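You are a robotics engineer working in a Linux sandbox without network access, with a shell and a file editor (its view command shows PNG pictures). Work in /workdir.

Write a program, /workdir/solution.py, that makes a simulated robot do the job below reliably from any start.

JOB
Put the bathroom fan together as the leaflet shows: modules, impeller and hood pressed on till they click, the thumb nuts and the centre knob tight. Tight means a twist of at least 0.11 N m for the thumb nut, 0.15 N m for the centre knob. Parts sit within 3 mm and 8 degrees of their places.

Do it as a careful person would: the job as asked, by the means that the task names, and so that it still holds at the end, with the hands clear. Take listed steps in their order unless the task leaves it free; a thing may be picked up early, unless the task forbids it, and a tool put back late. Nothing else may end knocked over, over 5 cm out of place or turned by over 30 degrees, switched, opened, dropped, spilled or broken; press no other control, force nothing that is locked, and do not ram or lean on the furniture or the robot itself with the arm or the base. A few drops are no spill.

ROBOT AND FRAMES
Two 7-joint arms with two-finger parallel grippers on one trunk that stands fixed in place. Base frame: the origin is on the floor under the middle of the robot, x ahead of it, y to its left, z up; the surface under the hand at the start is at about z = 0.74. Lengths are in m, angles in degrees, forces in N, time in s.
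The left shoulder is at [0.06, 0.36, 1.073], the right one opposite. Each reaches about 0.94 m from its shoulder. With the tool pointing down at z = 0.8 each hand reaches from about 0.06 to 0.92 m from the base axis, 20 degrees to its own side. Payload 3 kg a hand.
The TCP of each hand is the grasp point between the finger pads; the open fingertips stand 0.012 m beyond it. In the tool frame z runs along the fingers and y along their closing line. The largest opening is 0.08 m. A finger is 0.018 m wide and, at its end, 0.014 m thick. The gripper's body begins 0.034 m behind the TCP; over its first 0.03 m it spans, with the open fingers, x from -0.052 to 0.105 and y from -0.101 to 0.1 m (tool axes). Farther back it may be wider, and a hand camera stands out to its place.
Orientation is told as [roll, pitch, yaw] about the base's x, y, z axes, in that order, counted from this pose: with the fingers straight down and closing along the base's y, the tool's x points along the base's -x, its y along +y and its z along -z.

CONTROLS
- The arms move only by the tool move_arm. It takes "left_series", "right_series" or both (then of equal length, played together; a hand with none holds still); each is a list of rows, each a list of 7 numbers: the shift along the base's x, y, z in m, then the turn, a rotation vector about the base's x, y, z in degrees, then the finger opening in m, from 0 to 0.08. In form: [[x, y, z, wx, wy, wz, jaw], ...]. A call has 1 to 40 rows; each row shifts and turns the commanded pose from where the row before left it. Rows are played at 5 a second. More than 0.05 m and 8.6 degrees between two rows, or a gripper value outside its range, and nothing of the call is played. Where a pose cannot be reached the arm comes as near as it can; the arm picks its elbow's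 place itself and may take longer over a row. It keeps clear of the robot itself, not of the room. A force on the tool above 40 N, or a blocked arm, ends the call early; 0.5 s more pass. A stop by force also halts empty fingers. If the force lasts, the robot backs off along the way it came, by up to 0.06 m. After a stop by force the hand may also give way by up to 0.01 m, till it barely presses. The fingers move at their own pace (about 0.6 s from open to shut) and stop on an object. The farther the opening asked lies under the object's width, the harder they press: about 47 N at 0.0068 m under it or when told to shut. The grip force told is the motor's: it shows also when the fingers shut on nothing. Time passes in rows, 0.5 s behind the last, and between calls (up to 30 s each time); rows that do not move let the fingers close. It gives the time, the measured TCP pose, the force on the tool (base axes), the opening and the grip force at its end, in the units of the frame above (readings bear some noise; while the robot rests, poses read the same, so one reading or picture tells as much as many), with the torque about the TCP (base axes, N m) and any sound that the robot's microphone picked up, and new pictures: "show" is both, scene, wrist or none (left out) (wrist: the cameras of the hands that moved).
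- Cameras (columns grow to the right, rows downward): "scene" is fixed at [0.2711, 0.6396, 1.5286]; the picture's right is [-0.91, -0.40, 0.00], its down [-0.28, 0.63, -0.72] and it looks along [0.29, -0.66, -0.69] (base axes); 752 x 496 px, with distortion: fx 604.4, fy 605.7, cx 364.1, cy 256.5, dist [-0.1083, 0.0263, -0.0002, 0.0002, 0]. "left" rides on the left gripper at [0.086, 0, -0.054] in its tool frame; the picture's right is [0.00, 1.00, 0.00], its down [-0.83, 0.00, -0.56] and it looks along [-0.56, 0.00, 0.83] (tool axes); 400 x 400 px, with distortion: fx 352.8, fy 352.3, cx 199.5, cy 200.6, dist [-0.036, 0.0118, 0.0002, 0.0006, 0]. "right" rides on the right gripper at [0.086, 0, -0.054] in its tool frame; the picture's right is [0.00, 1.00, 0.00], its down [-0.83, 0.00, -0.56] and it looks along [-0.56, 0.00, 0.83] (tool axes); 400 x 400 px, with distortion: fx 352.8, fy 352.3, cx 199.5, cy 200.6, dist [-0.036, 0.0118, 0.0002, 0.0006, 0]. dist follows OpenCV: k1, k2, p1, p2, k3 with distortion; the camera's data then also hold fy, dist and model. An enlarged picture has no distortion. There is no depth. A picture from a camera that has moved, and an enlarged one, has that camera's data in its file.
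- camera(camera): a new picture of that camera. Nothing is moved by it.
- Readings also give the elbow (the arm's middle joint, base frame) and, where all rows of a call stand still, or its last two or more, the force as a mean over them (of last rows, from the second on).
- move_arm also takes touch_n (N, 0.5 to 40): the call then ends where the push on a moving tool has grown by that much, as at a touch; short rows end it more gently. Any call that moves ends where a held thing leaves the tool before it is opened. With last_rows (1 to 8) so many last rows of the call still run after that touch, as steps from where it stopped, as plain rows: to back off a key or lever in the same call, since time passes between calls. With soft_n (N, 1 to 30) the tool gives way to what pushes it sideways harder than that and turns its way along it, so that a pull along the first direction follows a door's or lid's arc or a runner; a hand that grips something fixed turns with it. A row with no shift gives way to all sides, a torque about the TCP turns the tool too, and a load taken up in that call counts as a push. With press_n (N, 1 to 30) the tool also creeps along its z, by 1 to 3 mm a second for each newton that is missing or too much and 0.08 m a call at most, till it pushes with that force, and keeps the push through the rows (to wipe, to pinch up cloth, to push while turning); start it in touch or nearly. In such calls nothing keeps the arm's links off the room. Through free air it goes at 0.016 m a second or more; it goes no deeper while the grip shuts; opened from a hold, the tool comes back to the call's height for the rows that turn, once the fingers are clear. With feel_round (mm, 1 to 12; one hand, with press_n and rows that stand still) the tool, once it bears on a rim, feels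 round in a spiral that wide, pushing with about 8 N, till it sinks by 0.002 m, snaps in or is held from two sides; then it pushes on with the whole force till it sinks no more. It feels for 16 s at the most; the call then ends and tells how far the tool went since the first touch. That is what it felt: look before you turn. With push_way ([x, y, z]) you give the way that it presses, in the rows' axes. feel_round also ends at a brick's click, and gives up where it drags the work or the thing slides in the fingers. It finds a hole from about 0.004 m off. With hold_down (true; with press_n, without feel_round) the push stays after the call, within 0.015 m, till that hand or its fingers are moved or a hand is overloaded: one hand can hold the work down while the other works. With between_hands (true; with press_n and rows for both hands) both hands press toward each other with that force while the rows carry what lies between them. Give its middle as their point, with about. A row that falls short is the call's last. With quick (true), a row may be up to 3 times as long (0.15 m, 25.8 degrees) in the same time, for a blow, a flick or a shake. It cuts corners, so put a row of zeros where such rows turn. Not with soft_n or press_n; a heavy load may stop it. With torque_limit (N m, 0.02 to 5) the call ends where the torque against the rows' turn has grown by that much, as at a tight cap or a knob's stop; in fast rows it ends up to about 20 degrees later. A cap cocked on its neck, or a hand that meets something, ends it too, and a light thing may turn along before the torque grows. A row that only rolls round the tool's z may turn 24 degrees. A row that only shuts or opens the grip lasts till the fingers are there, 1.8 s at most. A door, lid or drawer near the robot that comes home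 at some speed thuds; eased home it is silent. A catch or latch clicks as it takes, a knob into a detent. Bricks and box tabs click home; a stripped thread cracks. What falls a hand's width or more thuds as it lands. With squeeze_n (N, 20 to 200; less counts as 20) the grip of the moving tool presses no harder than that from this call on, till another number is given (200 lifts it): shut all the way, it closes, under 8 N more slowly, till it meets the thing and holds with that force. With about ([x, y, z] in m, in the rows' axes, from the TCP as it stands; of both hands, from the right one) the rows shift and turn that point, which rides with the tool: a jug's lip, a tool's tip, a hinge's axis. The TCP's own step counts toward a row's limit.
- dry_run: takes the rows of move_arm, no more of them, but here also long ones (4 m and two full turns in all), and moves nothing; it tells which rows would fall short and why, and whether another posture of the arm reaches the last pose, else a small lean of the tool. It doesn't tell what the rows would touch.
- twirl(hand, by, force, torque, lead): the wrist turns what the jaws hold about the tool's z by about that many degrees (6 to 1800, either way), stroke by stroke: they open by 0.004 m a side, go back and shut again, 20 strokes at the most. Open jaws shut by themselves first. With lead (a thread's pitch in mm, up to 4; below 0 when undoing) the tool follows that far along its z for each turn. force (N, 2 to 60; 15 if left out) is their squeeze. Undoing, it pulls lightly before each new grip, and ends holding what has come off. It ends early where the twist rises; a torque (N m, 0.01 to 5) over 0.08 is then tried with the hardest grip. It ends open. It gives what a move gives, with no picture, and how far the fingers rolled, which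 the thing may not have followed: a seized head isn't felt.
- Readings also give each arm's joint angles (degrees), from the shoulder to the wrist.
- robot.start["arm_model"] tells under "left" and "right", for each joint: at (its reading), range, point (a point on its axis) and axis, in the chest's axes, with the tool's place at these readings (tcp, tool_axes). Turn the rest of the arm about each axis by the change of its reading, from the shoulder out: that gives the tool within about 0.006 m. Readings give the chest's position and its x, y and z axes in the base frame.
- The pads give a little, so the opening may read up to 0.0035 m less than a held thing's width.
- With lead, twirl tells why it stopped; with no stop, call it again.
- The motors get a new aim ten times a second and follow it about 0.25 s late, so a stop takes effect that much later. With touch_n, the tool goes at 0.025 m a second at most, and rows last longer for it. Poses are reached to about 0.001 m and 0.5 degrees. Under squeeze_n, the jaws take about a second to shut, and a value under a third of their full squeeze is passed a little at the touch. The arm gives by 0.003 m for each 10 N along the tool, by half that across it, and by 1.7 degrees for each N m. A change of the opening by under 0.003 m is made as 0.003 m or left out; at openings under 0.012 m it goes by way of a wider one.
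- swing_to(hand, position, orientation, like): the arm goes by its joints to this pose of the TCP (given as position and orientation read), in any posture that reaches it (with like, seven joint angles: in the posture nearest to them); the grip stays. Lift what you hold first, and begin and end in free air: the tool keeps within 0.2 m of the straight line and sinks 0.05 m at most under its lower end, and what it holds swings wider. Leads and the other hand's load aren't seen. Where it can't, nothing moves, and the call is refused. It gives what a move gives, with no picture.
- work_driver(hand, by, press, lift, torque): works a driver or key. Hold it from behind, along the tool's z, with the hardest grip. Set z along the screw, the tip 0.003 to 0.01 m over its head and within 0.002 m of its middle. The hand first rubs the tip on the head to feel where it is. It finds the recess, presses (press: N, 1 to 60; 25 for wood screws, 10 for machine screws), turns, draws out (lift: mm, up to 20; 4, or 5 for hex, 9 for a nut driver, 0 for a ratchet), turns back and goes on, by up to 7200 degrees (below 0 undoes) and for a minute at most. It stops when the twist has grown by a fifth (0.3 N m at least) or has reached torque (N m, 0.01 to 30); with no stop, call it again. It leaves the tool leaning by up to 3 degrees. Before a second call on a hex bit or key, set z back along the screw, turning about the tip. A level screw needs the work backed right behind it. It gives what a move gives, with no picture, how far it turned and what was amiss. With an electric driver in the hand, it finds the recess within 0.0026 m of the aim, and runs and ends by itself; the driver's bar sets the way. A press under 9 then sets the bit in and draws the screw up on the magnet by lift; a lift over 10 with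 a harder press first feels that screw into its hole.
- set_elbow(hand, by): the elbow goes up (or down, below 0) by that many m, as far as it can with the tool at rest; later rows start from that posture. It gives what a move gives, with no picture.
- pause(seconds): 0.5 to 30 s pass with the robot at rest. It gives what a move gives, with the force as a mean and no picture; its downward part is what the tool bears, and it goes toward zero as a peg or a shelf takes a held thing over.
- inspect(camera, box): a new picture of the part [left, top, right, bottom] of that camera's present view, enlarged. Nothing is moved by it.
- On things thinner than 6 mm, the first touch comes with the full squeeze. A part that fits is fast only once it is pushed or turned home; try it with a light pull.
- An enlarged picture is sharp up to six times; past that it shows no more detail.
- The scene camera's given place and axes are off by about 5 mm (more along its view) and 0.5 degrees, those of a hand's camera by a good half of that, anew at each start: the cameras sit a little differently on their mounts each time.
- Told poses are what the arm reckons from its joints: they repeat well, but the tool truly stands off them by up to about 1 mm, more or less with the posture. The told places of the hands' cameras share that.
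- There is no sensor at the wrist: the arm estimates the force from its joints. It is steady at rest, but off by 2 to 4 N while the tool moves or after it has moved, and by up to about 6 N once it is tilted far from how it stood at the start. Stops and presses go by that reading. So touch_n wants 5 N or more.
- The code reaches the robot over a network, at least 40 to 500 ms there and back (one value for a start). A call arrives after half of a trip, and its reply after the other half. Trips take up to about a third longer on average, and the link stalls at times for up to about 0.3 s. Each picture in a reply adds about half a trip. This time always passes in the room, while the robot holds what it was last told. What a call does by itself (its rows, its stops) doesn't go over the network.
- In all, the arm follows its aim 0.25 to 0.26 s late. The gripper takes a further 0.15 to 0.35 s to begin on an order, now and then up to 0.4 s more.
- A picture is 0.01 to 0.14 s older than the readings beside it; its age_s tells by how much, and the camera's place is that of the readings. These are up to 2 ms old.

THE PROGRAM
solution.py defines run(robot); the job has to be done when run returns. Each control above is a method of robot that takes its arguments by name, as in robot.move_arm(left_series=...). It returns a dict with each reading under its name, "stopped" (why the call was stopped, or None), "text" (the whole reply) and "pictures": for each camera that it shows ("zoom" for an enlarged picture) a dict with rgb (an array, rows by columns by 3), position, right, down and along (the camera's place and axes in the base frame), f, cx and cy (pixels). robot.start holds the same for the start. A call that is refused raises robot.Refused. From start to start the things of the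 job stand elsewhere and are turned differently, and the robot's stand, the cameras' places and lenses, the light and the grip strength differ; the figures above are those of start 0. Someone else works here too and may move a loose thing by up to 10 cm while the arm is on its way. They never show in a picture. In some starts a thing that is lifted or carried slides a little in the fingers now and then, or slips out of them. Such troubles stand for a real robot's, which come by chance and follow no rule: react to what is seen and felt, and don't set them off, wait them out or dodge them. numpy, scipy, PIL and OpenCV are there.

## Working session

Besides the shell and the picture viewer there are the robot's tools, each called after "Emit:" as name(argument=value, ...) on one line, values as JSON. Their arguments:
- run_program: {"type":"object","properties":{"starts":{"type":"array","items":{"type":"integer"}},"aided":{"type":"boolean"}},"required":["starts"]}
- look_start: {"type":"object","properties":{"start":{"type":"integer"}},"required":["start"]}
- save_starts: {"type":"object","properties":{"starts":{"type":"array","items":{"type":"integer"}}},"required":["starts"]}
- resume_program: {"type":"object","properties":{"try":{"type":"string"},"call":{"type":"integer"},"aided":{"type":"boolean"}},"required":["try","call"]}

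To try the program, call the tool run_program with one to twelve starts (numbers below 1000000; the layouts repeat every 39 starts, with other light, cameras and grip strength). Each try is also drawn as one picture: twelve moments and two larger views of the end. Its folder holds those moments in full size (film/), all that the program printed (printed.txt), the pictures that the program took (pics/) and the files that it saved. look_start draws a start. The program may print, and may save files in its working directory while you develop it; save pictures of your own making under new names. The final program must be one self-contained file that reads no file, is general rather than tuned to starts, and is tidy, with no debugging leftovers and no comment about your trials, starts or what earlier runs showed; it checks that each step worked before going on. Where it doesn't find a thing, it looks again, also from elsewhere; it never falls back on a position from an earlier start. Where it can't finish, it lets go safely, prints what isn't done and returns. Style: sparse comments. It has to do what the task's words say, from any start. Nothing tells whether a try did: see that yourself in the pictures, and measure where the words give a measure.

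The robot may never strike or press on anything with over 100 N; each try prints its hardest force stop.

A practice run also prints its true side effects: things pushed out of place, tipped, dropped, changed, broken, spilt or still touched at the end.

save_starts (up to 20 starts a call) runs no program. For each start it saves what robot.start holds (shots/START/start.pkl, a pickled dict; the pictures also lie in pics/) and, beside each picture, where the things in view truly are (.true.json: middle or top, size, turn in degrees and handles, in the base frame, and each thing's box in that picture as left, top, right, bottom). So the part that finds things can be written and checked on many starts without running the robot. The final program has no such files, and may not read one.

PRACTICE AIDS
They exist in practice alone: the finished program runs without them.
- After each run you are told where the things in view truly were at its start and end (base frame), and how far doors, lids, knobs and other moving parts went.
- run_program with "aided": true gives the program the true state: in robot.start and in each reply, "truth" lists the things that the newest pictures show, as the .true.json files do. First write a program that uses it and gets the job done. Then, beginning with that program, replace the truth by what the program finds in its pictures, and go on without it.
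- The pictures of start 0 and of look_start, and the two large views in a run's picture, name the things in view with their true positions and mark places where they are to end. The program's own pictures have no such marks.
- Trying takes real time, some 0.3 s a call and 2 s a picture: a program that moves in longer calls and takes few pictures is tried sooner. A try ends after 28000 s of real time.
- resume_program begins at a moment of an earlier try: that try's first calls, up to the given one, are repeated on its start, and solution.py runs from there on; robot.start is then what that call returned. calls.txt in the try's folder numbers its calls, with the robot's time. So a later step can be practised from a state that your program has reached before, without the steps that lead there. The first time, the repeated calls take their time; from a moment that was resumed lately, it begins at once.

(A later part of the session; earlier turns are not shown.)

```bash
cd /workdir; cat dev/src/50_plan.py dev/src/60_bench.py
```

```text
# ---------------------------------------------------------------- where the hands can go

@dataclass(eq=False)
class Thing:
    kind: Kind
    pose: np.ndarray
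    mounted: bool = False

    @property
    def middle(self):
        return place(self.pose, self.kind.shape.middle * Z)

    @property
    def corners(self):
        return place(self.pose, self.kind.shape.corners)

    @property
    def outline(self):
        ring = cv2.convexHull(self.corners[:, :2].astype(np.float32))[:, 0]
        sides = zip(ring, np.roll(ring, 1, 0))
        return np.vstack([np.linspace(a, b, int(norm(b - a) / 12) + 1, endpoint=False) for a, b in sides])


CELL, CORNER, CELLS = 2.0, np.array([100, -900]), np.array([600, 900])


def cells(points):
    return np.stack([(points[..., k] - CORNER[k]) / CELL for k in (0, 1)], -1).astype(np.float32)


def read(values, points):
    """What a map of the table holds at some points."""
    rows = cells(points).reshape(len(points), -1, 2)
    return cv2.remap(values, rows, None, cv2.INTER_NEAREST).reshape(points.shape[:-1])


def solids(things):
    return [place(thing.pose, solid) for thing in things for solid in thing.kind.shape.solids]


def chart(bodies):
    """A map of the table with the height of the highest solid at each place."""
    heights = np.zeros(CELLS[::-1], np.float32)
    for solid in sorted(bodies, key=lambda solid: solid[:, 2].max()):
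        cv2.fillConvexPoly(heights, cv2.convexHull(cells(solid).round().astype(np.int32)), float(solid[:, 2].max()))
    return heights


def distances(marked):
    return cv2.distanceTransform((~marked).astype(np.uint8), cv2.DIST_L2, 5) * CELL


class Relief:
    """The heights of some things, also widened by margins."""

    def __init__(self, things):
        disc = cv2.getStructuringElement(cv2.MORPH_ELLIPSE, (7, 7))
        self.wide = {0: chart(solids(things))}
        for narrow, margin in ((0, 6), (6, 12), (12, 60)):
            self.wide[margin] = cv2.dilate(self.wide[narrow], disc, iterations=(margin - narrow) // 6)

    def clearance(self, points, margin):
        return (points[..., 2] - read(self.wide[margin], points)).min(-1)

    def under_forearm(self, arm, poses):
        wrist = arm.wrist(poses)
        return self.clearance(wrist[:, None] + (arm.shoulder - wrist)[:, None] * [[0], [0.1], [0.2]], 60) - 55

    def costs(self, arm, poses, opening):
        """How awkward some hand poses are; infinite for those that are out of reach or in something."""
        stretch, swing = arm.stretch(poses), np.abs(arm.yaw(poses) - arm.middle_yaw(poses))
        across = -arm.sign * poses[:, 1, 3]
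        cost = (lean(poses @ DOWN) / 7) ** 2 + excess(stretch, 670) / 2 + swing / 60 + excess(across, 60) / 10
        cost[(stretch > STRETCH) | (swing > SWING) | (across > 240)] = np.inf
        left = np.isfinite(cost)
        if not left.any():
            return cost
        tips, body = (place_all(poses[left], points) for points in (np.vstack(fingers(opening)), BODY))
        outer = place_all(poses[left], np.vstack(fingers(opening + 12)))
        hit = (self.clearance(tips, 0) < 0.5) | (self.clearance(body, 6) < 4) | (self.under_forearm(arm, poses[left]) < 0)
        cost[left] += np.where(hit, np.inf, 12 * (self.clearance(outer, 6) < 0.5) + 12 * (self.clearance(body, 12) < 9))
        return cost

    def lift(self, arm, poses):
        """By how much each of some poses has to rise for the hand and its load to pass over everything."""
        points = [BODY, *fingers(max(arm.jaw, arm.gap))]
        if arm.load:
            corners = arm.load.kind.shape.corners
            points.append(place(arm.hold, lattice(*zip(corners.min(0), corners.max(0)), 14)))
        return 14 - np.minimum(self.clearance(place_all(poses, np.vstack(points)), 12), self.under_forearm(arm, poses))


def tilted(point, yaws, tilts=(-52, -46, -40, -33, -26, *range(-20, 21, 5), 26, 33)):
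    """Hand poses whose fingertips reach down to a point."""
    return np.array([tool(*point[:2], point[2] + spoke(abs(tilt)) @ (12, 9, 0), yaw, tilt)
                     for yaw in yaws for tilt in tilts])


def grasps(thing):
    """Groups of hand poses that hold a thing, each with the width between the fingers."""
    kind, pose = thing.kind, thing.pose
    upright = lean(pose) < 45
    if upright and kind.widths[0] == kind.widths[1]:
        return [(tilted(place(pose, Z * (kind.grip - 12)), range(0, 360, 10)), kind.widths[0])]
    groups = []
    for k, width in enumerate(kind.widths):
        if abs(pose[2, k]) < 0.3:
            point = place(pose, Z * (kind.grip - 12))
            if not upright:
                point = place(pose, Z * kind.widths[2] * (0.5 if k == 2 else 0.87))
                point[2] = max(point[2] - 6.5, thing.corners[:, 2].min() + 1.5)
            groups.append((tilted(point, heading(pose[:3, k]) + np.array([90, -90])), width))
    return groups


def raised(thing, angle):
    """A thing's pose on the table at the origin, turned towards upright by some angle."""
    axis = np.cross(thing.pose[:3, 2], Z) if lying(thing.pose) else thing.pose[:3, 0]
    tipped = Thing(thing.kind, turn(*angle * axis / norm(axis)) @ thing.pose)
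    return shift(*-tipped.middle[:2], -tipped.corners[:, 2].min()) @ tipped.pose


def turns(pose, kind, period=None):
    """A pose in each of the turns that make no difference."""
    return np.array([spun(pose, a, pose[:3, 3]) for a in range(0, 360, period or kind.period or 15)])

# ---------------------------------------------------------------- finding, picking and carrying

Plan = namedtuple("Plan", "cost thing arm grasp width opening goal")
VANTAGES = ((660, -60), (520, -320), (520, 320), (430, 150), (660, 60), (430, -150), (690, 450), (690, -450))


class Bench:
    """The two arms and what is known of the things on the table."""

    def __init__(self, robot):
        self.arms = Arm(robot, "left"), Arm(robot, "right")
        self.arm = None
        self.things = []
        self.shunned = []
        self.inland = None

    def all_of(self, kind):
        return [thing for thing in self.things if thing.kind is kind]

    def others(self, but):
        return [thing for thing in self.things if thing is not but]

    def arm_for(self, point):
        return min(self.arms, key=lambda arm: apart(arm.shoulder, point))

    def use(self, arm):
        if self.arm not in (arm, None):
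            self.park()
        self.arm = arm

    def park(self):
        self.travel(tool(640, 520 * self.arm.sign, 250))
        if self.arm.wound_up:
            self.arm.unwind()

    def travel(self, goal):
        """Goes over whatever is in the way. A load is carried no higher than it has to be."""
        arm = self.arm
        path = np.array([arm.aim, *arm.between(arm.aim, goal, 14)])
        needed = 150 + Relief(self.others(arm.load)).lift(arm, np.array([arm.drawn_in(level(p, 150)) for p in path]))
        steps = np.arange(len(path))
        away = np.abs(steps - steps[:, None])
        heights = (needed - (12 if arm.load else 3) * excess(away, 3)).max(1)
        ends = np.maximum(path[0, 2, 3] - 12 * steps, path[-1, 2, 3] - 12 * steps[::-1]) if arm.load else path[:, 2, 3]
        path = [arm.drawn_in(level(pose, z)) for pose, z in zip(path, np.maximum(heights, ends))]
        rise = arm.between(arm.aim, path[0], 30)
        self.follow(*rise, rise[-1], *path[2:-1:2], path[-1], path[-1], *arm.between(path[-1], goal, 25))

    def follow(self, *poses, **options):
        try:
            self.arm.go(*poses, **options)
        except Trouble:
            self.shunned.append(poses[-1])
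            raise

    def rise(self, by=60):
        self.arm.go(self.arm.drawn_in(shift(z=by) @ self.arm.aim), pace=30)

    # -------- looking

    def look(self, point=None, radius=None, but=None):
        arm = self.arm
        picture = arm.picture(point, radius)
        blockers = [(thing.kind.shape, thing.pose) for thing in self.others(but)]
        return View(picture, arm.mount, [*blockers, (Shape(*fingers(arm.gap)), arm.pose)])

    def look_at(self, thing, margin):
        return self.look(thing.middle, thing.kind.shape.radius + margin, thing)

    def viewpoints(self, point, distance, tilts):
        """Free hand poses that have a point in the middle of the picture, the handiest first."""
        poses = [tool(0, 0, 0, yaw, tilt) for yaw in range(0, 360, 15) for tilt in tilts]
        poses = np.array([shift(*(point - place(pose @ CAMERA, Z * distance))) @ pose for pose in poses])
        cost = Relief(self.others(self.arm.load)).costs(self.arm, shift(z=-20) @ poses, 80)
        cost[self.arm.stretch(poses) > STRETCH - 10] = np.inf
        return poses[np.argsort(cost)[:np.isfinite(cost).sum()]]

    def overlook(self, point, distance):
        poses = self.viewpoints(point, distance, (-15, 0, 15))
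        if not len(poses):
            raise Trouble("there is no place to look from")
        self.travel(poses[0])

    def see(self, thing, reach=8, least=0.45):
        """Measures a resting thing anew. Tells whether it is still there."""
        angles = range(-6, 7, 3) if thing.kind.period or lying(thing.pose) else [0]
        poses = [spun(thing.pose, a, thing.middle) for a in angles]
        found = settle(self.look_at(thing, reach + 4), thing.kind, poses, reach)
        if found.support < least or found.seen < 12:
            return False
        thing.pose = found.pose
        return True

    def identify(self, kind, spot, least, reach=22):
        """The thing of a kind that lies about a spot, if there is one."""
        view = self.look(spot + kind.shape.middle * Z, kind.shape.radius + reach)
        fits = []
        for rest in kind.rests:
            period = 360 if lying(rest) else kind.period
            for sector in np.array_split(np.arange(0, period or 1, 7.5), 4 if period == 360 else 1):
                fits.append(settle(view, kind, [flat(*spot, a) @ rest for a in sector], reach))
        best = max(fits, key=lambda found: found.support * found.seen / (found.seen + 10))
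        return Thing(kind, best.pose) if best.support > least and best.seen > 0.08 * len(kind.edges) else None

    def missing(self, kinds):
        return [kind for kind in kinds if len(self.all_of(kind)) < kind.count]

    def leads(self, view, kind):
        """Where a kind may lie, and how well it has to match there. What has been dropped may lie on anything."""
        yield from ((spot, 0.5) for spot in candidates(view, kind))
        if self.inland is not None:
            heights = read(chart(solids(self.things)), GRID)
            yield from ((spot, 0.6) for spot in oddities(view, kind, 0, heights == 0))
            for top in (solids([thing])[0] for thing in self.things if thing.kind in (PLATE, HOOD, MAT, DISC)):
                exposed = (read(chart([top]), GRID) == heights) & (heights > 0)
                yield from ((spot, 0.6) for spot in oddities(view, kind, top[:, 2].max(), exposed))

    def scan(self, kinds):
        view = self.look()
        for kind in self.missing(kinds):
            if kind is LEAFLET:
                self.find_leaflet(view)
                continue
            for spot, least in self.leads(view, kind):
                thing = self.identify(kind, spot, least)
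                if thing and read(chart(solids(self.things)), thing.middle[None])[0] < spot[2] + 1:
                    self.things.append(thing)
                    view.blockers.append((kind.shape, thing.pose))
                if not self.missing([kind]):
                    break

    def find_leaflet(self, view):
        for plate in self.all_of(PLATE):
            if abs(self.arm.at[1]) < 100:
                found = settle(view, LEAFLET, [flat(*plate.middle[:2] + (290, 0), 0, a) for a in range(-24, 25, 6)], 170)
                if found.support > 0.55:
                    self.things.append(Thing(LEAFLET, found.pose))

    def gather(self, kinds):
        """Looks from one place after another till all things of some kinds are found."""
        for yaw, height in ((0, 430), (-45, 380), (45, 380)):
            for x, y in sorted(VANTAGES, key=lambda at: at[1] * self.arm.sign < 0):
                if self.missing(kinds):
                    self.use(self.arm_for(np.array([x, y, 0])))
                    self.travel(self.arm.drawn_in(tool(x, y, height, yaw, -14)))
                    self.scan(kinds)
        if self.missing(kinds):
            raise Trouble("cannot find the " + ", ".join(kind.name for kind in self.missing(kinds)))

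    def seek(self, thing):
        """Finds a thing that is no longer where it was."""
        self.things.remove(thing)
        self.overlook(thing.middle * (1, 1, 0), 380)
        self.scan([thing.kind])
        self.gather([thing.kind])

    def calibrate(self, plate):
        arm = self.arm
        poses = self.viewpoints(plate.middle, 270, (0, 12))
        yaws, views = arm.yaw(poses) - arm.yaw(poses[0]), []
        for wanted in np.linspace(max(yaws.min(), -90), min(yaws.max(), 90), 4):
            self.travel(poses[np.argmin(np.abs(yaws - wanted) + np.arange(len(poses)) / 2)])
            views.append(self.look_at(plate, 0))
        mount, pose, miss = calibrate(views, PLATE, plate.pose, arm.mount)
        if miss > 0.6:
            raise Trouble(f"the {arm.side} camera's views do not agree")
        arm.mount, plate.pose = mount, pose

    def survey(self):
        for arm in self.arms:
            self.use(arm)
        self.gather(LANDMARKS)
        for arm in sorted(self.arms, key=lambda arm: arm is not self.arm):
            self.use(arm)
            self.calibrate(self.all_of(PLATE)[0])
        self.gather(KINDS)
        self.inland = distances(chart([np.vstack([thing.corners for thing in self.things])]) == 0)

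    # -------- planning

    def dislike(self, poses):
        """An extra cost for hand poses like those that have failed."""
        cost = np.zeros(len(poses))
        for bad in self.shunned:
            cost += 40 * ((apart(poses[:, :3, 3], bad[:3, 3]) < 25) & (norm(poses[:, :3, :3] - bad[:3, :3], axis=(1, 2)) < 0.6))
        return cost

    def plan(self, thing, goals, extra=0.0, most_tilt=60, cramped=False):
        """The handiest way to take a thing to one of some poses, or None. Where cramped, a poorer grip will do."""
        before, after, best = Relief(self.things), Relief(self.others(thing)), None
        for arm, (poses, width) in itertools.product(self.arms, grasps(thing)):
            opening = width + (8 if cramped else 12)
            if cramped:
                poses = np.vstack([shift(z=z) @ poses @ shift(x) for x in (0, -5, 5) for z in (0, 3)])
            picks = before.costs(arm, poses, opening) + self.dislike(poses) + 3 * (arm is not self.arm)
            for k in np.argsort(picks):
                if picks[k] >= (best.cost if best else np.inf):
                    break
                ends = goals @ inv(thing.pose) @ poses[k]
                if lean(ends[0] @ DOWN) > most_tilt:
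                    continue
                cost = picks[k] + after.costs(arm, ends, width + 8) + self.dislike(ends) + extra
                cost += np.abs(arm.yaw(ends) - arm.yaw(poses[k])) / 90
                if cost.min() < (best.cost if best else np.inf):
                    best = Plan(cost.min(), thing, arm, poses[k], width, opening, goals[cost.argmin()])
        return best

    def open_places(self, thing, rest, towards, avoid=()):
        """Poses on free parts of the table, where the arm that works at a point reaches well, and their costs."""
        spots = block(range(300, 900, 10), range(-600, 600, 10), [0])
        radius = apart(thing.corners, thing.middle).max()
        room = read(distances(chart([*solids(self.others(thing)), *avoid]) > 0), spots) - radius
        cost = excess(70, room) + apart(spots, thing.middle) / 20
        cost += excess(apart(spots, self.arm_for(towards).shoulder), 680) / 2
        cost[(room < 12) | (read(self.inland, spots) < radius)] = np.inf
        goals, costs = [], []
        while len(goals) < 8 * 24 and np.isfinite(cost.min()):
            spot = spots[cost.argmin()]
            goals += [flat(*spot, a) @ rest for a in range(0, 360, 15)]
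            costs += [cost.min()] * 24
            cost[apart(spots, spot) < 70] = np.inf
        if not goals:
            raise Trouble(f"there is no room to put the {thing.kind.name} down")
        return np.array(goals), np.array(costs)

    # -------- handling

    def take_hold(self, plan):
        """Grips a thing. Gives False if it turns out to lie otherwise than was planned for."""
        thing, kind, planned = plan.thing, plan.thing.kind, plan.thing.pose
        self.use(plan.arm)
        arm = self.arm
        arm.jaw = plan.opening
        self.travel(shift(z=55) @ plan.grasp)
        if arm.wound_up:
            self.park()
            self.travel(shift(z=55) @ plan.grasp)
        if not self.see(thing):
            self.seek(thing)
            return False
        grasp = thing.pose @ inv(planned) @ plan.grasp
        if apart(grasp[:3, 3], plan.grasp[:3, 3]) > 5:
            return False
        self.follow(shift(z=55) @ grasp, grasp, touch_n=12)
        arm.width = plan.width
        arm.grip(0, squeeze_n=kind.squeeze)
        if not arm.holding:
            raise Trouble(f"the fingers did not close on the {kind.name}")
        across = arm.level_frame[:3, 1]
        thing.pose = shift(*across * (across @ (arm.at - thing.middle))) @ thing.pose
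        if kind.soft and lean(thing.pose) < 45:
            thing.pose = flat(*thing.pose[:3, 3], heading(across) - 90)
        arm.load, arm.hold = thing, inv(arm.pose) @ thing.pose
        return True

    def see_load(self):
        """Measures how the load lies in the fingers. Tells whether it was made out."""
        arm, thing, kind = self.arm, self.arm.load, self.arm.load.kind
        if not arm.holding:
            raise Trouble(f"the {kind.name} has slipped out")
        view = self.look_at(thing, 10)
        if kind.soft:
            kind = replace(kind, edges=kind.edges * [[(1.04, arm.gap / arm.width, 1)] * 2 + [(1, 1, 1)] * 4])
        spread = (2, 0.7, 2, 0.2, 1.5, 2 if kind.period else 0)
        fits = [fit(view, kind, shift(z=-sunk) @ thing.pose, spread, 3.0, arm.level_frame) for sunk in (0, 3, 6)]
        found = max(fits, key=lambda found: found.support + 0.1 * (found is fits[0]))
        if found.support < 0.45:
            return False
        change = found.pose @ inv(thing.pose)
        if found.support > 0.8 and lean(change) > 4:
            thing.pose = found.pose
        else:
            # The picture shows well only what lies across the line of sight. What slides, slides down.
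            axes, seen = arm.level_frame[:3, :3], place(thing.pose, visible(view, kind, found.pose)[0][:, 0]).mean(0)
            slid, across = (place(change, seen) - seen) @ axes, np.cross((seen - view.pose[:3, 3]) @ axes, Y)
            across /= norm(across)
            off, trust = slid @ across, min(1, 2.5 * (found.support - 0.4))
            doubt = np.array((0.5, 0, 8) if off < -1.2 else (4, 0, 0.5) if off > 1.5 else (0.4, 0, 0.16))
            step = off * doubt * across / (doubt @ across ** 2 + 0.16 / trust) + 0.8 * trust * slid[1] * Y
            thing.pose = shift(*axes @ step) @ spun(thing.pose, trust * heading(change[:3, 0]), thing.middle)
        arm.hold = inv(arm.pose) @ thing.pose
        return True

    def let_go(self):
        arm = self.arm
        arm.play([arm.pose])
        arm.load = None
        arm.grip(arm.width + 8)
        self.rise()

    def put_down(self, goal):
        arm, thing = self.arm, self.arm.load
        self.travel(shift(z=16) @ goal @ inv(arm.hold))
        self.see_load()
        hand = goal @ inv(arm.hold)
        if lean(inv(hand) @ arm.pose) > 8:
            hand = level(arm.pose, arm.at[2] - thing.corners[:, 2].min())
        arm.feel(shift(z=-3) @ hand, 5)
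        self.let_go()
        thing.pose = goal
        if not self.see(thing):
            self.seek(thing)

    def ferry(self, thing, towards, avoid=()):
        """Takes a thing to a better place, upright or as near to that as one grip allows."""
        kind, plan = thing.kind, None
        rests = [np.eye(4)]
        if lean(thing.pose) > 135:
            rests = [raised(thing, 90), raised(thing, 72)]
        elif lying(thing.pose) and kind.widths[2] < kind.widths[0]:
            # A squat part falls flat by itself from half way.
            rests += [raised(thing, 60), raised(thing, 45)]
        for cramped, rest in itertools.product((False, True), rests):
            plan = plan or self.plan(thing, *self.open_places(thing, rest, towards, avoid), cramped=cramped)
        if not plan and lean(thing.pose) > 45:
            goals, costs = self.open_places(thing, raised(thing, 0), towards, avoid)
            holds = [(inv(thing.pose) @ pose, width) for poses, width in grasps(thing) for pose in poses]
            relief = Relief(self.others(thing))
            after = [relief.costs(arm, goals @ hold, width + 30) for hold, width in holds for arm in self.arms
                     if place(hold, BODY)[:, 2].min() > 4]
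            plan = self.plan(thing, goals, costs + np.min([np.full(len(goals), 500), *after], 0), cramped=True)
        if not plan:
            raise Trouble(f"the {kind.name} cannot be reached")
        if self.take_hold(plan):
            self.put_down(plan.goal)
```

```bash
cd /workdir; cat dev/src/70_job.py; cat dev/dbg.py; cat dev/t22.py; cat dev/ed.py dev/resume.sh
```

```text
# ---------------------------------------------------------------- the job

@dataclass(eq=False)
class Seat:
    """Where a part goes on the back plate. The heights are those of its underside."""
    kind: Kind
    at: tuple
    entry: float            # where it may first touch
    home: float
    play: float = 3.0       # how far above home it rests once it has gone in
    clicks: bool = False
    twist: float = 0.0      # N m that it has to bear once it is tight
    base: Kind = PLATE      # what it is lined up with
    part: Thing = None
    done: bool = False


SEARCH = np.vstack([0 * X, 0 * X, 1.3 * spoke([0, 180, 60, 240, 120, 300]), 2.3 * spoke([30, 210, 150, 330])])


def leaflet_order():
    middle = (0, 0)
    return [*(Seat(BUSH, stud[:2], 37, 10) for stud in STUDS),
            Seat(MOTOR, middle, 27, 9.2),
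            *(Seat(NUT, stud[:2], 37, 23, 7.5, twist=0.11) for stud in STUDS),
            Seat(HUMIDITY, SOCKETS[HUMIDITY.name], 14, 5, 7.5, True),
            Seat(TIMER, SOCKETS[TIMER.name], 14, 5, 7.5, True),
            Seat(CAPACITOR, SOCKETS[CAPACITOR.name], 16, 4),
            Seat(IMPELLER, middle, 67, 48, 6, True, base=MOTOR),
            Seat(HOOD, middle, 20, 4, 6, True),
            Seat(MAT, middle, 126, 82, base=HOOD),
            Seat(DISC, middle, 126, 100, 6, base=HOOD),
            Seat(KNOB, middle, 126, 116.5, 7.5, twist=0.15, base=HOOD)]


class Job(Bench):
    def __init__(self, robot):
        super().__init__(robot)
        self.seats = leaflet_order()

    @property
    def plate(self):
        return self.all_of(PLATE)[0]

    def goal(self, seat):
        base = self.all_of(seat.base)[0].pose
        return flat(*base[:2, 3], 0, heading(base[:3, 0])) @ shift(*seat.at, seat.home)

    # -------- the back plate

    def move_fan(self, change):
        for thing in self.things:
            if thing.mounted or thing.kind is PLATE:
                thing.pose = change @ thing.pose

    def locate(self, least=0.75):
        """Measures where the fan stands, by its hood once that is on. Tells whether it has stayed put."""
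        outside = next((hood for hood in self.all_of(HOOD) if hood.mounted), self.plate)
        before = outside.pose
        stayed = self.see(outside, 6, least)
        if not stayed:
            self.overlook(outside.middle, 400)
            poses = [spun(before, a, outside.middle) for a in range(-42, 43, 6)]
            found = settle(self.look_at(outside, 110), outside.kind, poses, 115)
            if found.support < 0.4:
                raise Trouble("cannot find the fan")
            outside.pose = found.pose
        change, outside.pose = level(outside.pose, before[2, 3]) @ inv(before), before
        self.move_fan(change)
        return stayed

    def approach(self, pose):
        """Goes to pose(), which depends on where the fan stands, and measures the fan from there."""
        for least in (0.75, 0.45):
            self.travel(pose())
            if self.locate(least):
                return
        raise Trouble("cannot make the fan out")

    def work_spot(self):
        """The best shift of the plate for reaching it and turning the nuts, and what lies in its way."""
        pose, steps = self.plate.pose, block(range(-300, 301, 10), range(-250, 251, 10), [0])
        loose = [thing for thing in self.others(self.plate) if not thing.mounted]
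        studs, middles = place(pose, STUDS) + steps[:, None], pose[:3, 3] + steps
        sockets = place(pose, [(*at, 0) for at in SOCKETS.values()]) + steps[:, None]
        left, right = (arm.shoulder for arm in self.arms)
        lack = np.max([np.minimum(apart(studs, left), apart(studs, right)).max(1) - 770,
                       apart(sockets, left).max(1) - 810, apart(middles, right) - 780,
                       114 - read(distances(chart(solids(loose)) > 65), studs).min(1)], 0)
        if lack[len(steps) // 2] <= 0:
            return 0 * X, []
        cost = norm(steps, axis=1) / 10 + 2 * excess(lack, -15) + 100 * excess(lack, -4)
        cost += 2 * excess(62, read(self.inland, middles))
        track, crossed = steps[:, None, None] * np.linspace(0, 1, 12)[:, None, None] @ pose[:3, :3], []
        for thing in loose:
            x, y = ((thing.outline - pose[:2, 3]) @ pose[:2, :2]).T
            gaps = np.maximum(np.abs(x - track[..., 0]), np.abs(y - track[..., 1])).min(-1) - 91
            crossed.append(gaps.min(1) < np.minimum(10, gaps[:, 0] - 1))
            cost += crossed[-1] * (1e6 if thing.kind in LANDMARKS else 35)
        best = cost.argmin()
        return steps[best], [thing for thing, hit in zip(loose, crossed) if hit[best]]

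    def plan_slide(self, step):
        """The handiest pinch on the plate's rim for sliding it."""
        pose, fan = self.plate.pose, Relief(self.things)
        rest = Relief([thing for thing in self.others(self.plate) if not thing.mounted])
        sides = [pose @ turn(z=a) for a in range(0, 360, 90)]
        poses = np.vstack([tilted(place(side, (83.2, along, 8)), heading(side[:3, 0]) + np.array([90, -90]), (-20, 0, 20))
                           for side in sides for along in range(-60, 61, 15)])
        plans = []
        for arm in self.arms:
            cost = fan.costs(arm, poses, 16) + self.dislike(poses)
            cost += np.max([rest.costs(arm, shift(*step * part) @ poses, 3) for part in np.linspace(0, 1, 8)], 0)
            plans.append(Plan(cost.min(), self.plate, arm, poses[cost.argmin()], 8, 16, shift(*step)))
        return min(plans, key=lambda plan: plan.cost)

    def slide(self, step):
        plan, planned = self.plan_slide(step), self.plate.pose
        if np.isinf(plan.cost):
            raise Trouble("the back plate cannot be slid")
        self.use(plan.arm)
        arm = self.arm
        arm.jaw, arm.width = plan.opening, plan.width
        self.travel(shift(z=70) @ plan.grasp)
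        if self.locate():
            grasp = self.plate.pose @ inv(planned) @ plan.grasp
            self.follow(shift(z=70) @ grasp, grasp, touch_n=12)
            arm.grip(0, squeeze_n=200)
            start = arm.pose
            arm.play(arm.between(arm.aim, plan.goal @ arm.aim, 12))
            self.move_fan(shift(*(arm.at - start[:3, 3])[:2]))
            self.let_go()
            self.locate()

    def make_room(self):
        for _ in range(12):
            step, in_the_way = self.work_spot()
            if in_the_way:
                corners = self.plate.corners
                self.ferry(in_the_way[0], self.plate.middle + step, [np.vstack([corners, corners + step])])
            elif step.any():
                self.slide(step)
            else:
                return

    # -------- putting parts on

    def press(self, force, rest):
        """Pushes down in steps, giving way sideways, till it pushes with a force or something clicks."""
        arm = self.arm
        for _ in range(10):
            push = arm.force - rest
            if push[2] > force - 2 or arm.heard:
                return
            down = 0.3 * min(10, force - push[2])
            step = push * (0.12, 0.12, 0) - down * (Z + 0.25 * spoke(heading(arm.at - arm.shoulder)))
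            if not arm.play([shift(*step) @ arm.aim]):
                return

    def fetch(self, seat):
        """Picks up a part for a seat. Gives the turn in which it is to go on."""
        for _ in range(8):
            self.gather([seat.kind])
            goal, loose = self.goal(seat), [thing for thing in self.all_of(seat.kind) if not thing.mounted]
            plans = [plan for thing in loose if (plan := self.plan(thing, turns(goal, seat.kind), most_tilt=26))]
            if not plans:
                self.ferry(min(loose, key=lambda thing: apart(thing.middle, goal[:3, 3])), goal[:3, 3])
                continue
            plan = min(plans, key=lambda plan: plan.cost)
            if seat.kind.shape.radius > 45:
                self.use(plan.arm)
                self.overlook(goal[:3, 3], 260)
                if not self.locate():
                    continue
            if self.take_hold(plan):
                return inv(goal) @ plan.goal
        raise Trouble(f"cannot get hold of the {seat.kind.name}")

    def insert(self, seat, spin):
        arm, thing = self.arm, self.arm.load
        bulky, gripped = seat.kind.shape.radius > 45, arm.hold

        def hand(z):
            return shift(z=z - seat.home) @ self.goal(seat) @ spin @ inv(arm.hold) @ shift(*offset)

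        for misses, offset in enumerate(SEARCH):
            if bulky:
                self.travel(hand(seat.entry + 20))
            else:
                self.approach(lambda: hand(seat.entry + 20))
            if not self.see_load() and misses:
                raise Trouble(f"the {thing.kind.name} has slipped")
            self.follow(hand(seat.entry + 18))
            rest, arm.heard = arm.force, ""
            arm.feel(hand(seat.home - 4))
            if thing.pose[2, 3] < seat.home + seat.play and (arm.pose @ gripped)[2, 3] < seat.entry - 1.5:
                break
        else:
            raise Trouble(f"the {thing.kind.name} does not go on")
        self.press(46 if seat.clicks else 10, rest)
        if not arm.holding or thing.pose[2, 3] < seat.home - 7:
            raise Trouble(f"the {thing.kind.name} has missed its seat")
        if seat.clicks and not arm.heard:
            raise Trouble(f"the {thing.kind.name} has not clicked")
        self.let_go()
        thing.pose = level(self.goal(seat) @ spin, max(thing.pose[2, 3], seat.home))

    def check(self, thing, seat):
        """Measures a part on its seat."""
        self.locate()
        found = fit(self.look_at(thing, 6), thing.kind, thing.pose, (0.7, 0.7, 2, 0.3, 0.3, 1), 3.0)
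        error = found.pose[:3, 3] - self.goal(seat)[:3, 3]
        if found.support > 0.3 and norm(error[:2]) < 3 and error[2] < seat.play:
            thing.pose = found.pose
        elif not seat.clicks:
            raise Trouble(f"the {thing.kind.name} does not sit as it should")

    def install(self, seat):
        if not all(other.done for other in self.seats if other.kind is NUT):
            self.make_room()
        if not seat.part:
            spin = self.fetch(seat)
            thing = self.arm.load
            self.insert(seat, spin)
            thing.mounted = True
            try:
                self.check(thing, seat)
            except Trouble:
                thing.mounted = False
                raise
            seat.part = thing
        if seat.twist:
            self.screw(seat)
        seat.done = True

    # -------- screwing

    def straddle(self, seat):
        """Brings the open fingers round a nut or knob on its thread."""
        arm, thing = self.arm, seat.part
        arm.width = thing.kind.widths[0]
        arm.jaw = arm.width + 9

        def hand(above):
            at = (*self.goal(seat)[:2, 3], thing.pose[2, 3] + thing.kind.grip + above)
            return tool(*at, arm.middle_yaw(shift(*at)))

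        self.approach(lambda: hand(40))
        self.follow(hand(30), hand(1.5), touch_n=12)

    def tighten(self, seat):
        """Turns on while pressing down, which keeps the fan from turning along. Gives the twist borne."""
        arm, idle, twists = self.arm, [], []
        for _ in range(3):
            arm.roll(-4, 4)
            idle.append(arm.twist)
        rest, arm.heard = arm.force, ""
        arm.grip(0, squeeze_n=200)
        if not arm.holding:
            raise Trouble(f"the fingers did not close on the {seat.kind.name}")
        self.press(16, rest)
        # The pads may slide over the ribs for some 20 degrees before they bite.
        while len(twists) < 8 and sum(twists[-2:]) / 2 < seat.twist + 0.17:
            arm.roll(-5, 5)
            twists.append(arm.twist - np.mean(idle))
        arm.play([arm.pose])
        self.let_go()
        return np.convolve(twists, (0.5, 0.5)).max()

    def screw(self, seat):
        thing = seat.part
        self.use(self.arm_for(thing.middle))
        for _ in range(10):
            self.straddle(seat)
            rolled, seated = self.arm.twirl(800, 0.06)
            thing.pose = level(thing.pose, max(seat.home, thing.pose[2, 3] - PITCH * rolled / 360))
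            if seated:
                self.straddle(seat)
                if self.tighten(seat) > seat.twist + 0.04:
                    return self.check(thing, seat)
        raise Trouble(f"the {thing.kind.name} does not get tight")

    # -------- when something has gone wrong

    def recover(self):
        arm, thing = self.arm, self.arm.load
        if thing and arm.holding:
            self.rise(40)
            goals, costs = self.open_places(thing, np.eye(4), self.plate.middle)
            costs += Relief(self.others(thing)).costs(arm, goals @ inv(arm.hold), arm.width + 8)
            self.put_down(goals[costs.argmin()])
            return
        arm.load = None
        arm.grip(min(80, max(arm.jaw, arm.gap + 8)))
        self.rise()
        if thing:
            self.seek(thing)

    def assemble(self):
        self.survey()
        for seat in self.seats:
            for attempt in range(6):
                try:
                    if attempt:
                        self.recover()
                    self.install(seat)
                    break
                except Trouble as trouble:
                    print(trouble)
            else:
                raise Trouble("giving up")


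def run(robot):
    job = Job(robot)
    try:
        job.assemble()
    except Trouble as trouble:
        print(trouble)
    job.park()
    print("not done:", [seat.kind.name for seat in job.seats if not seat.done])


# ======================================== DEV ONLY
import functools, traceback, pickle, time
np.set_printoptions(suppress=True,precision=1,linewidth=200)
_LOG=open('log.txt','w'); _ST=dict(t=0,truth=[],n=0,depth=0,pic=0,full=None)
def _log(*a): print(f"{_ST['t']:6.1f} #{_ST['n']}",' '*_ST['depth'],*a,file=_LOG,flush=True)
def _fmt(p): return f"{np.round(p[:3,3],1)} y{heading(p[:3,0]):.0f} l{lean(p):.0f}"
def _hand(a,p): return f"{a.side[0]}{np.round(p[:3,3],1)} y{a.yaw(p):.0f} t{lean(p@DOWN):.0f}"
def _true(kind,pose):
    c=[t for t in _ST['truth'] if t['name'].replace('fan ','')==kind.name]
    if not c or kind is LEAFLET: return ''
    m=place(pose,kind.shape.middle*Z); t=min(c,key=lambda t:norm(np.array(t['centre'])*1000-TABLE-m)); q=np.array(t['centre'])*1000-TABLE
    if kind is MOTOR: q=q-14*spoke(t['yaw']+90)
    if 'module' in kind.name: m=place(pose,(0,0,18))
    return f"err{np.round(m-q,1)} tilt{t['tilt']}"
class _Robot:
    def __init__(s,r): s.r=r; s.start=r.start; s.Refused=r.Refused
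    def __getattr__(s,n):
        def f(**k):
            r=getattr(s.r,n)(**k); _ST['n']+=1; _ST['t']=r.get('clock',_ST['t'])
            if r.get('pictures'): _ST['pic']+=1
            _ST['r']=r
            if r.get('truth'): _ST['truth']=r['truth']
            x=[l[:130] for l in r['text'].split('\n') if n=='move_arm' and not l.startswith(('left_','right_','chest','clock','stops so far')) and 'allow a turn' not in l and 'as much as was asked' not in l]
            if x: _log('  >',x)
            return r
        return f
_fit=fit
def fit(view,kind,pose,*a,**k):
    f=_fit(view,kind,pose,*a,**k); _ST['last']=(view,kind,f); _ST.setdefault('fits',[]).append((view,kind,f)); return f
def _draw(tag,view,kind,f):
    im=view.image.clip(0,255).astype(np.uint8)
    for u in visible(view,kind,f.pose)[1]: cv2.circle(im,tuple((u*16).astype(int)),12,(255,0,0),-1,cv2.LINE_AA,4)
    cv2.putText(im,f"{_ST['n']} {tag} {f.support:.2f}/{f.seen}",(3,14),0,.5,(255,255,0),1)
    cv2.imwrite(f"x_{_ST['n']:04d}_{tag}_{kind.name.split()[-1]}.jpg",im[...,::-1])
def _wrap(cls,name,pre=None,post=None,fits=False):
    g=getattr(cls,name)
    def f(s,*a,**k):
        if pre and (m:=str(pre(s,*a,**k))): _log(name,m)
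        _ST['depth']+=1
        if fits: _ST['fits']=[]
        try: r=g(s,*a,**k)
        except Trouble as e: _log('!!',name,e); raise
        finally:
            _ST['depth']-=1
            if fits and _ST['fits']:
                v,kd,ft=max(_ST['fits'],key=lambda q:q[2].support) if name=='identify' else _ST['fits'][-1]
                _log(name,kd.name,f"{ft.support:.2f}/{ft.seen}",_fmt(ft.pose),_true(kd,ft.pose)); _draw(name,v,kd,ft); _ST['fits']=[]
        if post: _log(name,post(s,r,*a,**k))
        return r
    setattr(cls,name,f)
_wrap(Bench,'see',fits=True); _wrap(Bench,'identify',fits=True); _wrap(Bench,'find_leaflet',fits=True)
def _tf(a,kind,pose):
    c=[t for t in _ST['truth'] if t['name'].replace('fan ','')==kind.name]
    if not c: return ''
    m=place(pose,kind.shape.middle*Z); t=min(c,key=lambda t:norm(np.array(t['centre'])*1000-TABLE-m)); q=np.array(t['centre'])*1000-TABLE
    if kind is MOTOR: q=q-14*spoke(t['yaw']+90)
    return np.round((m-q-_ST.get('perr',0)*np.array([1,1,0]))@a.level_frame[:3,:3],1)
def _pre_load(s,*a): _ST['prior']=s.arm.load.pose; return ''
_wrap(Bench,'see_load',_pre_load,fits=True,post=lambda s,r,*a:f"{r} ERR {s.arm.load.kind.name.split()[-1]} prior{_tf(s.arm,s.arm.load.kind,_ST['prior'])} raw{_tf(s.arm,s.arm.load.kind,_ST['last'][2].pose)} used{_tf(s.arm,s.arm.load.kind,s.arm.load.pose)} hold {s.arm.hold[:3,3]} gap {s.arm.gap:.1f}")
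_wrap(Bench,'take_hold',lambda s,p:f"{p.thing.kind.name} {_hand(p.arm,p.grasp)} cost {p.cost:.0f}",lambda s,r,p:f"{r} hold {s.arm.hold[:3,3]} gap {s.arm.gap:.1f} J{s.arm.joints.round().astype(int)}" if r else r,True)
def _perr(s,r,*a):
    o=next((h for h in s.all_of(HOOD) if h.mounted),s.plate); c=[t for t in _ST['truth'] if o.kind.name in t['name']]
    if c: _ST['perr']=o.pose[:3,3]-(np.array(c[0]['centre'])*1000-TABLE)
    return f"{r} J{s.arm.joints.round().astype(int)}"
_wrap(Job,'locate',post=_perr)
_wrap(Bench,'calibrate',post=lambda s,r,p:f"{s.arm.side} {s.arm.mount[:3,3]} {rotvec(s.arm.mount).round(2).tolist()} {_fmt(p.pose)} {_true(PLATE,p.pose)}")
_wrap(Bench,'put_down',lambda s,g:_hand(s.arm,g@inv(s.arm.hold))); _wrap(Bench,'seek',lambda s,t:t.kind.name); _wrap(Bench,'ferry',lambda s,t,*a:t.kind.name+' '+_fmt(t.pose)); _wrap(Bench,'scan',lambda s,k:_hand(s.arm,s.arm.pose))
_wrap(Job,'install',lambda s,t:_save(s,t)); _wrap(Job,'slide',lambda s,t:t); _wrap(Job,'recover',lambda s:'RECOVER'); _wrap(Job,'check',fits=True)
_wrap(Job,'insert',lambda s,t,sp:_hand(s.arm,s.goal(t)@sp@inv(s.arm.hold)))
_wrap(Arm,'feel',post=lambda s,r,*a:f"{r} off{(s.pose-a[0])[:2,3]} z {s.at[2]:.1f} part {s.load.pose[2,3] if s.load else 0:.1f} F{s.force} gap {s.gap:.1f}")
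_wrap(Job,'press',post=lambda s,r,f,rest:f"z {s.arm.at[2]:.1f} part {s.arm.load.pose[2,3] if s.arm.load else 0:.1f} F{s.arm.force-rest} gap {s.arm.gap:.1f} {s.arm.heard}")
_wrap(Arm,'twirl',post=lambda s,r,*a:f"{a} {r} {s.at} y{s.yaw(s.pose):.0f} {s.stop if not r[1] else ''} {s.heard}")
def _rel(job,seat):
    a=job.arm; a.picture(a.at,30)
    P=[t for t in _ST['truth'] if 'plate' in t['name'] or ('hood' in t['name'] and seat.kind is KNOB)]; N=[t for t in _ST['truth'] if t['name']==seat.kind.name]
    if not P or not N: return ''
    N=min(N,key=lambda t:norm(np.array(t['centre'])*1000-TABLE-a.at)); return f"fan {P[0]['yaw']} rel {wrap(N['yaw']-P[0]['yaw']):.0f} z {N['centre'][2]}"
_wrap(Job,'tighten',_rel,lambda s,r,t:_rel(s,t)+f" twist {r:.2f} {s.arm.heard}")
_wrap(Arm,'unwind',lambda s:f"J{s.joints}",lambda s,r:f"J{s.joints} {s.stop}")
def _save(job,seat):
    st=dict(things=[(t.kind.name,t.pose,t.mounted) for t in job.things],arms=[(a.mount,a.aim,a.jaw) for a in job.arms],arm=job.arms.index(job.arm),
      seats=[(t.done,job.things.index(t.part) if t.part in job.things else None) for t in job.seats],inland=cv2.resize(job.inland,None,fx=.2,fy=.2).astype(np.uint8))
    pickle.dump(st,open(f"state_{_ST['n']}.pkl",'wb')); return '======== '+seat.kind.name
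def _load(job,st):
    K={k.name:k for k in KINDS}; job.things=[Thing(K[n],p,m) for n,p,m in st['things']]; job.arm=job.arms[st['arm']]
    for a,(m,aim,jaw) in zip(job.arms,st['arms']): a.mount,a.aim,a.jaw=m,aim,jaw
    for t,(d,p) in zip(job.seats,st['seats']): t.done,t.part=d,(None if p is None else job.things[p])
    job.inland=cv2.resize(st['inland'],None,fx=5,fy=5).astype(np.float32)
_run=run
def run(robot):
    try: _run(_Robot(robot))
    except Exception as e: _log(traceback.format_exc()); print('CRASH',repr(e))
    finally: _log('pictures',_ST['pic'],'cpu',time.process_time())

def _truth(s,kind,near):
    s.arm.picture()
    c=[t for t in _ST['truth'] if t['name']==kind.name]
    if not c: return 'unseen'
    t=min(c,key=lambda t:norm(np.array(t['centre'])*1000-TABLE-near)); return f"{np.array(t['centre'])*1000-TABLE} tilt {t['tilt']}"
def _drop(s,thing,mode,rng):
    if mode=='plate':
        spot=place(s.plate.pose,(*rng.uniform(-70,70,2),60)); plan=s.plan(thing,turns(shift(*spot),thing.kind),most_tilt=26)
        while not s.take_hold(plan): return
        s.travel(plan.goal@inv(s.arm.hold))
    else:
        rest=thing.kind.rests[1] if mode=='side' else raised(thing,-55)
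        goals,costs=s.open_places(thing,shift(z=9)@rest,s.plate.middle); plan=s.plan(thing,goals,costs)
        if not plan: raise Trouble('no plan for the test')
        if not s.take_hold(plan): return
        s.travel(plan.goal@inv(s.arm.hold))
    s.arm.grip(s.arm.width+10); s.rise(); s.arm.load=None; _log('TEST dropped',thing.kind.name,mode,_truth(s,thing.kind,thing.middle)); s.seek(thing)
def _assemble(s):
    s.survey(); rng=np.random.default_rng(int(s.plate.middle[0]))
    todo=[(BUSH,'side'),(NUT,'side'),(KNOB,'side'),(CAPACITOR,'side'),(KNOB,'over'),(BUSH,'plate'),(NUT,'plate'),(CAPACITOR,'plate')]
    for kind,mode in todo:
        try:
            if not s.all_of(kind): continue
            thing=min(s.all_of(kind),key=lambda t:apart(t.middle,np.array([550,0,0])))
            if mode=='over': _drop(s,thing,'side',rng); thing=s.all_of(kind)[-1]
            _drop(s,thing,mode,rng)
            for k in range(5):
                thing=s.all_of(kind)[-1]; _log('TEST believes',_fmt(thing.pose),_truth(s,kind,thing.middle))
                if lean(thing.pose)<20 and thing.pose[2,3]<2: break
                s.ferry(thing,s.plate.middle)
        except Trouble as e:
            _log('TEST failed',kind.name,mode,e)
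            with suppress(Trouble): s.recover()
    raise Trouble('end')
Job.assemble=_assemble
def _gather(s,kinds,g=Bench.gather):
    if s.inland is None: return g(s,kinds)
    if s.missing(kinds): s.overlook(s.plate.middle,400); s.scan(kinds)
    if s.missing(kinds): raise Trouble('lost')
Bench.gather=_gather
def sub(f,a,b,n=1):
    p='/workdir/dev/'+f; s=open(p).read(); assert s.count(a)>=1,(f,a); open(p,'w').write(s.replace(a,b) if n==0 else s.replace(a,b,n))
def between(f,a,b,new):
    p='/workdir/dev/'+f; s=open(p).read(); i=s.index(a); j=s.index(b,i+1) if b else len(s); open(p,'w').write(s[:i]+new+s[j:])
G,M,V,A,PL,B,J=['src/'+n+'.py' for n in '10_geom 20_models 30_vision 40_arm 50_plan 60_bench 70_job'.split()]; D='dbg.py'
#!/bin/bash
# usage: resume.sh run call [extra files]  -> builds a solution that continues from the saved state
cd /workdir; r=$1; c=$2; shift 2; dev/build.sh dbg.py "$@"
python3 - <<P >> solution.py
import base64,zlib
b=base64.b64encode(zlib.compress(open('runs/$r/state_$c.pkl','rb').read())).decode()
print(f"""
import base64,zlib
def _survey(job):
    _load(job,pickle.loads(zlib.decompress(base64.b64decode('{b}')))); _ST['n']=$c
Job.survey=_survey
_inst=Job.install
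Job.install=lambda s,t: None if t.done else _inst(s,t)
""")
P
```

```bash
cd /workdir; ls runs | tail -20; for s in 3 8 9 12; do echo == $s; grep -n "out of reach\|!!\|TEST" runs/040_start$s/log.txt | cut -c1-260 | head -40; done
```

```text
035_start8
036_start8
037_start0
037_start10
037_start11
037_start12
037_start13
037_start14
037_start2
037_start3
037_start4
037_start7
037_start8
037_start9
038_start10
039_start10
040_start12
040_start3
040_start8
040_start9
== 3
28:  84.7 #50  TEST failed rubber bush side no plan for the test
30:  87.5 #52  TEST failed thumb nut side no plan for the test
34: 100.2 #58   !! take_hold the fingers did not close on the centre knob
35: 100.2 #58  TEST failed centre knob side the fingers did not close on the centre knob
37: 102.5 #60  TEST failed capacitor side no plan for the test
41: 112.4 #66   !! take_hold the fingers did not close on the centre knob
42: 112.4 #66  TEST failed centre knob over the fingers did not close on the centre knob
47: 137.2 #77  TEST dropped rubber bush plate [603. 105.   9.] tilt 0
62: 140.2 #92  TEST believes [603.5 103.9   4. ] y0 l0 [603. 105.   9.] tilt 0
66: 163.6 #97    !! take_hold the fingers did not close on the rubber bush
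67: 163.6 #97   !! ferry the fingers did not close on the rubber bush
68: 163.6 #97  TEST failed rubber bush plate the fingers did not close on the rubber bush
73: 187.3 #108  TEST dropped thumb nut plate [649.  58.  10.] tilt 0
84: 190.4 #119  TEST believes [649.4  56.8   4. ] y0 l0 [649.  58.  10.] tilt 0
94: 213.2 #131  TEST believes [490.7 -10.9   0. ] y15 l0 [490. -10.   6.] tilt 0
98: 230.2 #139  TEST dropped capacitor plate [657.  14.  21.] tilt 0
109: 233.0 #150  TEST believes [657.1  13.1   4. ] y0 l0 [657.  14.  21.] tilt 0
119: 257.1 #162  TEST believes [470.3 279.5   0. ] y45 l0 [470. 280.  17.] tilt 0
== 8
33:  88.8 #56  TEST failed rubber bush side no plan for the test
35:  91.2 #58  TEST failed thumb nut side no plan for the test
45: 107.3 #69  TEST believes [418.3 -36.1  13. ] y95 l90 [ 658. -548.    9.] tilt 0
55: 125.5 #78  TEST believes [423.5 149.2  13. ] y82 l90 [ 658. -548.    9.] tilt 0
63: 141.5 #85  TEST believes [750.   58.4  13. ] y-3 l90 [ 658. -548.    9.] tilt 0
73: 156.2 #94  TEST believes [702.7 -86.5  17. ] y-60 l90 [ 658. -548.    9.] tilt 0
100: 173.6 #120  TEST believes [ 628.2 -104.5   17. ] y76 l90 [ 658. -548.    9.] tilt 0
108: 189.6 #125  TEST failed capacitor side no plan for the test
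120: 210.5 #136      > ['right hand out of reach, approached as far as the arm can: row 6 (row 6: joint 2, 4 at its end (1 is at the shoulder); short by 0.']
121: 210.5 #136    !! seek the right hand was stopped: out of reach
122: 210.5 #136   !! take_hold the right hand was stopped: out of reach
123: 210.5 #136  TEST failed centre knob over the right hand was stopped: out of reach
125: 212.6 #138     > ["right hand out of reach, approached as far as the arm can: row 2 (row 2: the arm would meet the robot's body; short by 0.006 m and"]
126: 212.6 #138   !! recover the right hand was stopped: out of reach
132: 237.6 #148  TEST dropped rubber bush plate [648. -29.  11.] tilt 157
180: 252.7 #196   !! seek lost
181: 252.7 #196  TEST failed rubber bush plate lost
186: 290.4 #207  TEST dropped thumb nut plate [733. -40.  20.] tilt 0
210: 300.7 #231   !! seek lost
211: 300.7 #231  TEST failed thumb nut plate lost
216: 330.2 #242  TEST dropped capacitor plate [699. -36.  20.] tilt 120
225: 333.0 #251  TEST believes [ 859.7 -351.8   10. ] y-74 l90 [699. -36.  20.] tilt 120
227: 333.0 #251   !! ferry the capacitor cannot be reached
228: 333.0 #251  TEST failed capacitor plate the capacitor cannot be reached
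== 9
30:  84.8 #53  TEST failed rubber bush side no plan for the test
32:  87.2 #55  TEST failed thumb nut side no plan for the test
37:  97.6 #61  TEST believes [439.1 341.9  13. ] y-91 l90 [ 625. -401.    9.] tilt 0
76: 115.2 #99     !! seek lost
77: 115.2 #99    !! take_hold lost
78: 115.2 #99   !! ferry lost
79: 115.2 #99  TEST failed centre knob side lost
81: 130.4 #101  TEST failed capacitor side no plan for the test
88: 163.3 #114  TEST dropped rubber bush plate [633.  72.   9.] tilt 0
102: 167.4 #128  TEST believes [633.5  72.3   4. ] y0 l0 [633.  72.   9.] tilt 0
112: 189.7 #140  TEST believes [460.3  20.9   0. ] y-30 l0 [460.  21.   5.] tilt 0
116: 204.0 #148  TEST dropped thumb nut plate [671. 118.  20.] tilt 0
149: 215.7 #182  TEST believes [ 673.4 -218.8   88. ] y111 l90 [671. 118.  20.] tilt 0
199: 256.9 #232     !! seek lost
200: 256.9 #232    !! take_hold lost
201: 256.9 #232   !! ferry lost
202: 256.9 #232  TEST failed thumb nut plate lost
207: 288.4 #243  TEST dropped capacitor plate [642.  34.  14.] tilt 90
218: 291.1 #254  TEST believes [627.   31.1  14. ] y101 l90 [642.  34.  14.] tilt 90
231: 316.8 #269  TEST believes [436.6 231.3  10. ] y115 l90 [451. 238.  10.] tilt 91
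241: 337.3 #281  TEST believes [450.  240.7   0. ] y150 l0 [449. 241.  17.] tilt 180
== 12
34: 109.2 #57  TEST failed rubber bush side no plan for the test
36: 113.0 #59  TEST failed thumb nut side no plan for the test
47: 129.1 #71  TEST believes [343.9  92.8  13. ] y-84 l90 [ 476. -422.    9.] tilt 0
55: 146.8 #77  TEST believes [ 357.2 -209.9   13. ] y-79 l90 [ 476. -422.    9.] tilt 0
60: 168.2 #81       > ['right hand out of reach, approached as far as the arm can: row 12 (row 12: joint 5, 6 at its end (1 is at the shoulder); short by ']
61: 168.2 #81     !! seek the right hand was stopped: out of reach
62: 168.2 #81    !! take_hold the right hand was stopped: out of reach
63: 168.2 #81   !! ferry the right hand was stopped: out of reach
64: 168.2 #81  TEST failed centre knob side the right hand was stopped: out of reach
66: 170.8 #83     > ['right hand out of reach, approached as far as the arm can: row 1 (row 1: joint 5, 6 at its end (1 is at the shoulder); short by 0.']
67: 170.8 #83   !! recover the right hand was stopped: out of reach
68: 170.8 #83  TEST failed capacitor side no plan for the test
70: 173.6 #85     > ['right hand out of reach, approached as far as the arm can: row 1 (row 1: joint 5, 6 at its end (1 is at the shoulder); short by 0.']
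71: 173.6 #85   !! recover the right hand was stopped: out of reach
73: 175.9 #86     > ['right hand out of reach, approached as far as the arm can: row 4 (row 4: joint 5, 6 at its end (1 is at the shoulder); short by 0.']
74: 175.9 #86   !! take_hold the right hand was stopped: out of reach
75: 175.9 #86  TEST failed rubber bush plate the right hand was stopped: out of reach
77: 178.2 #88     > ['right hand out of reach, approached as far as the arm can: row 1 (row 1: joint 5, 6 at its end (1 is at the shoulder); short by 0.']
78: 178.2 #88   !! recover the right hand was stopped: out of reach
80: 180.6 #89     > ['right hand out of reach, approached as far as the arm can: row 4 (row 4: joint 5, 6 at its end (1 is at the shoulder); short by 0.']
81: 180.6 #89   !! take_hold the right hand was stopped: out of reach
82: 180.6 #89  TEST failed thumb nut plate the right hand was stopped: out of reach
84: 183.2 #91     > ['right hand out of reach, approached as far as the arm can: row 1 (row 1: joint 5, 6 at its end (1 is at the shoulder); short by 0.']
85: 183.2 #91   !! recover the right hand was stopped: out of reach
87: 185.4 #92     > ['right hand out of reach, approached as far as the arm can: row 4 (row 4: joint 5, 6 at its end (1 is at the shoulder); short by 0.']
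88: 185.4 #92   !! take_hold the right hand was stopped: out of reach
89: 185.4 #92  TEST failed capacitor plate the right hand was stopped: out of reach
91: 188.0 #94     > ['right hand out of reach, approached as far as the arm can: row 1 (row 1: joint 5, 6 at its end (1 is at the shoulder); short by 0.']
92: 188.0 #94   !! recover the right hand was stopped: out of reach
93: 189.6 #95    > ['right hand out of reach, approached as far as the arm can: row 3 (row 3: joint 5, 6 at its end (1 is at the shoulder); short by 0.']
112:<run_path>.Trouble: the right hand was stopped: out of reach
```

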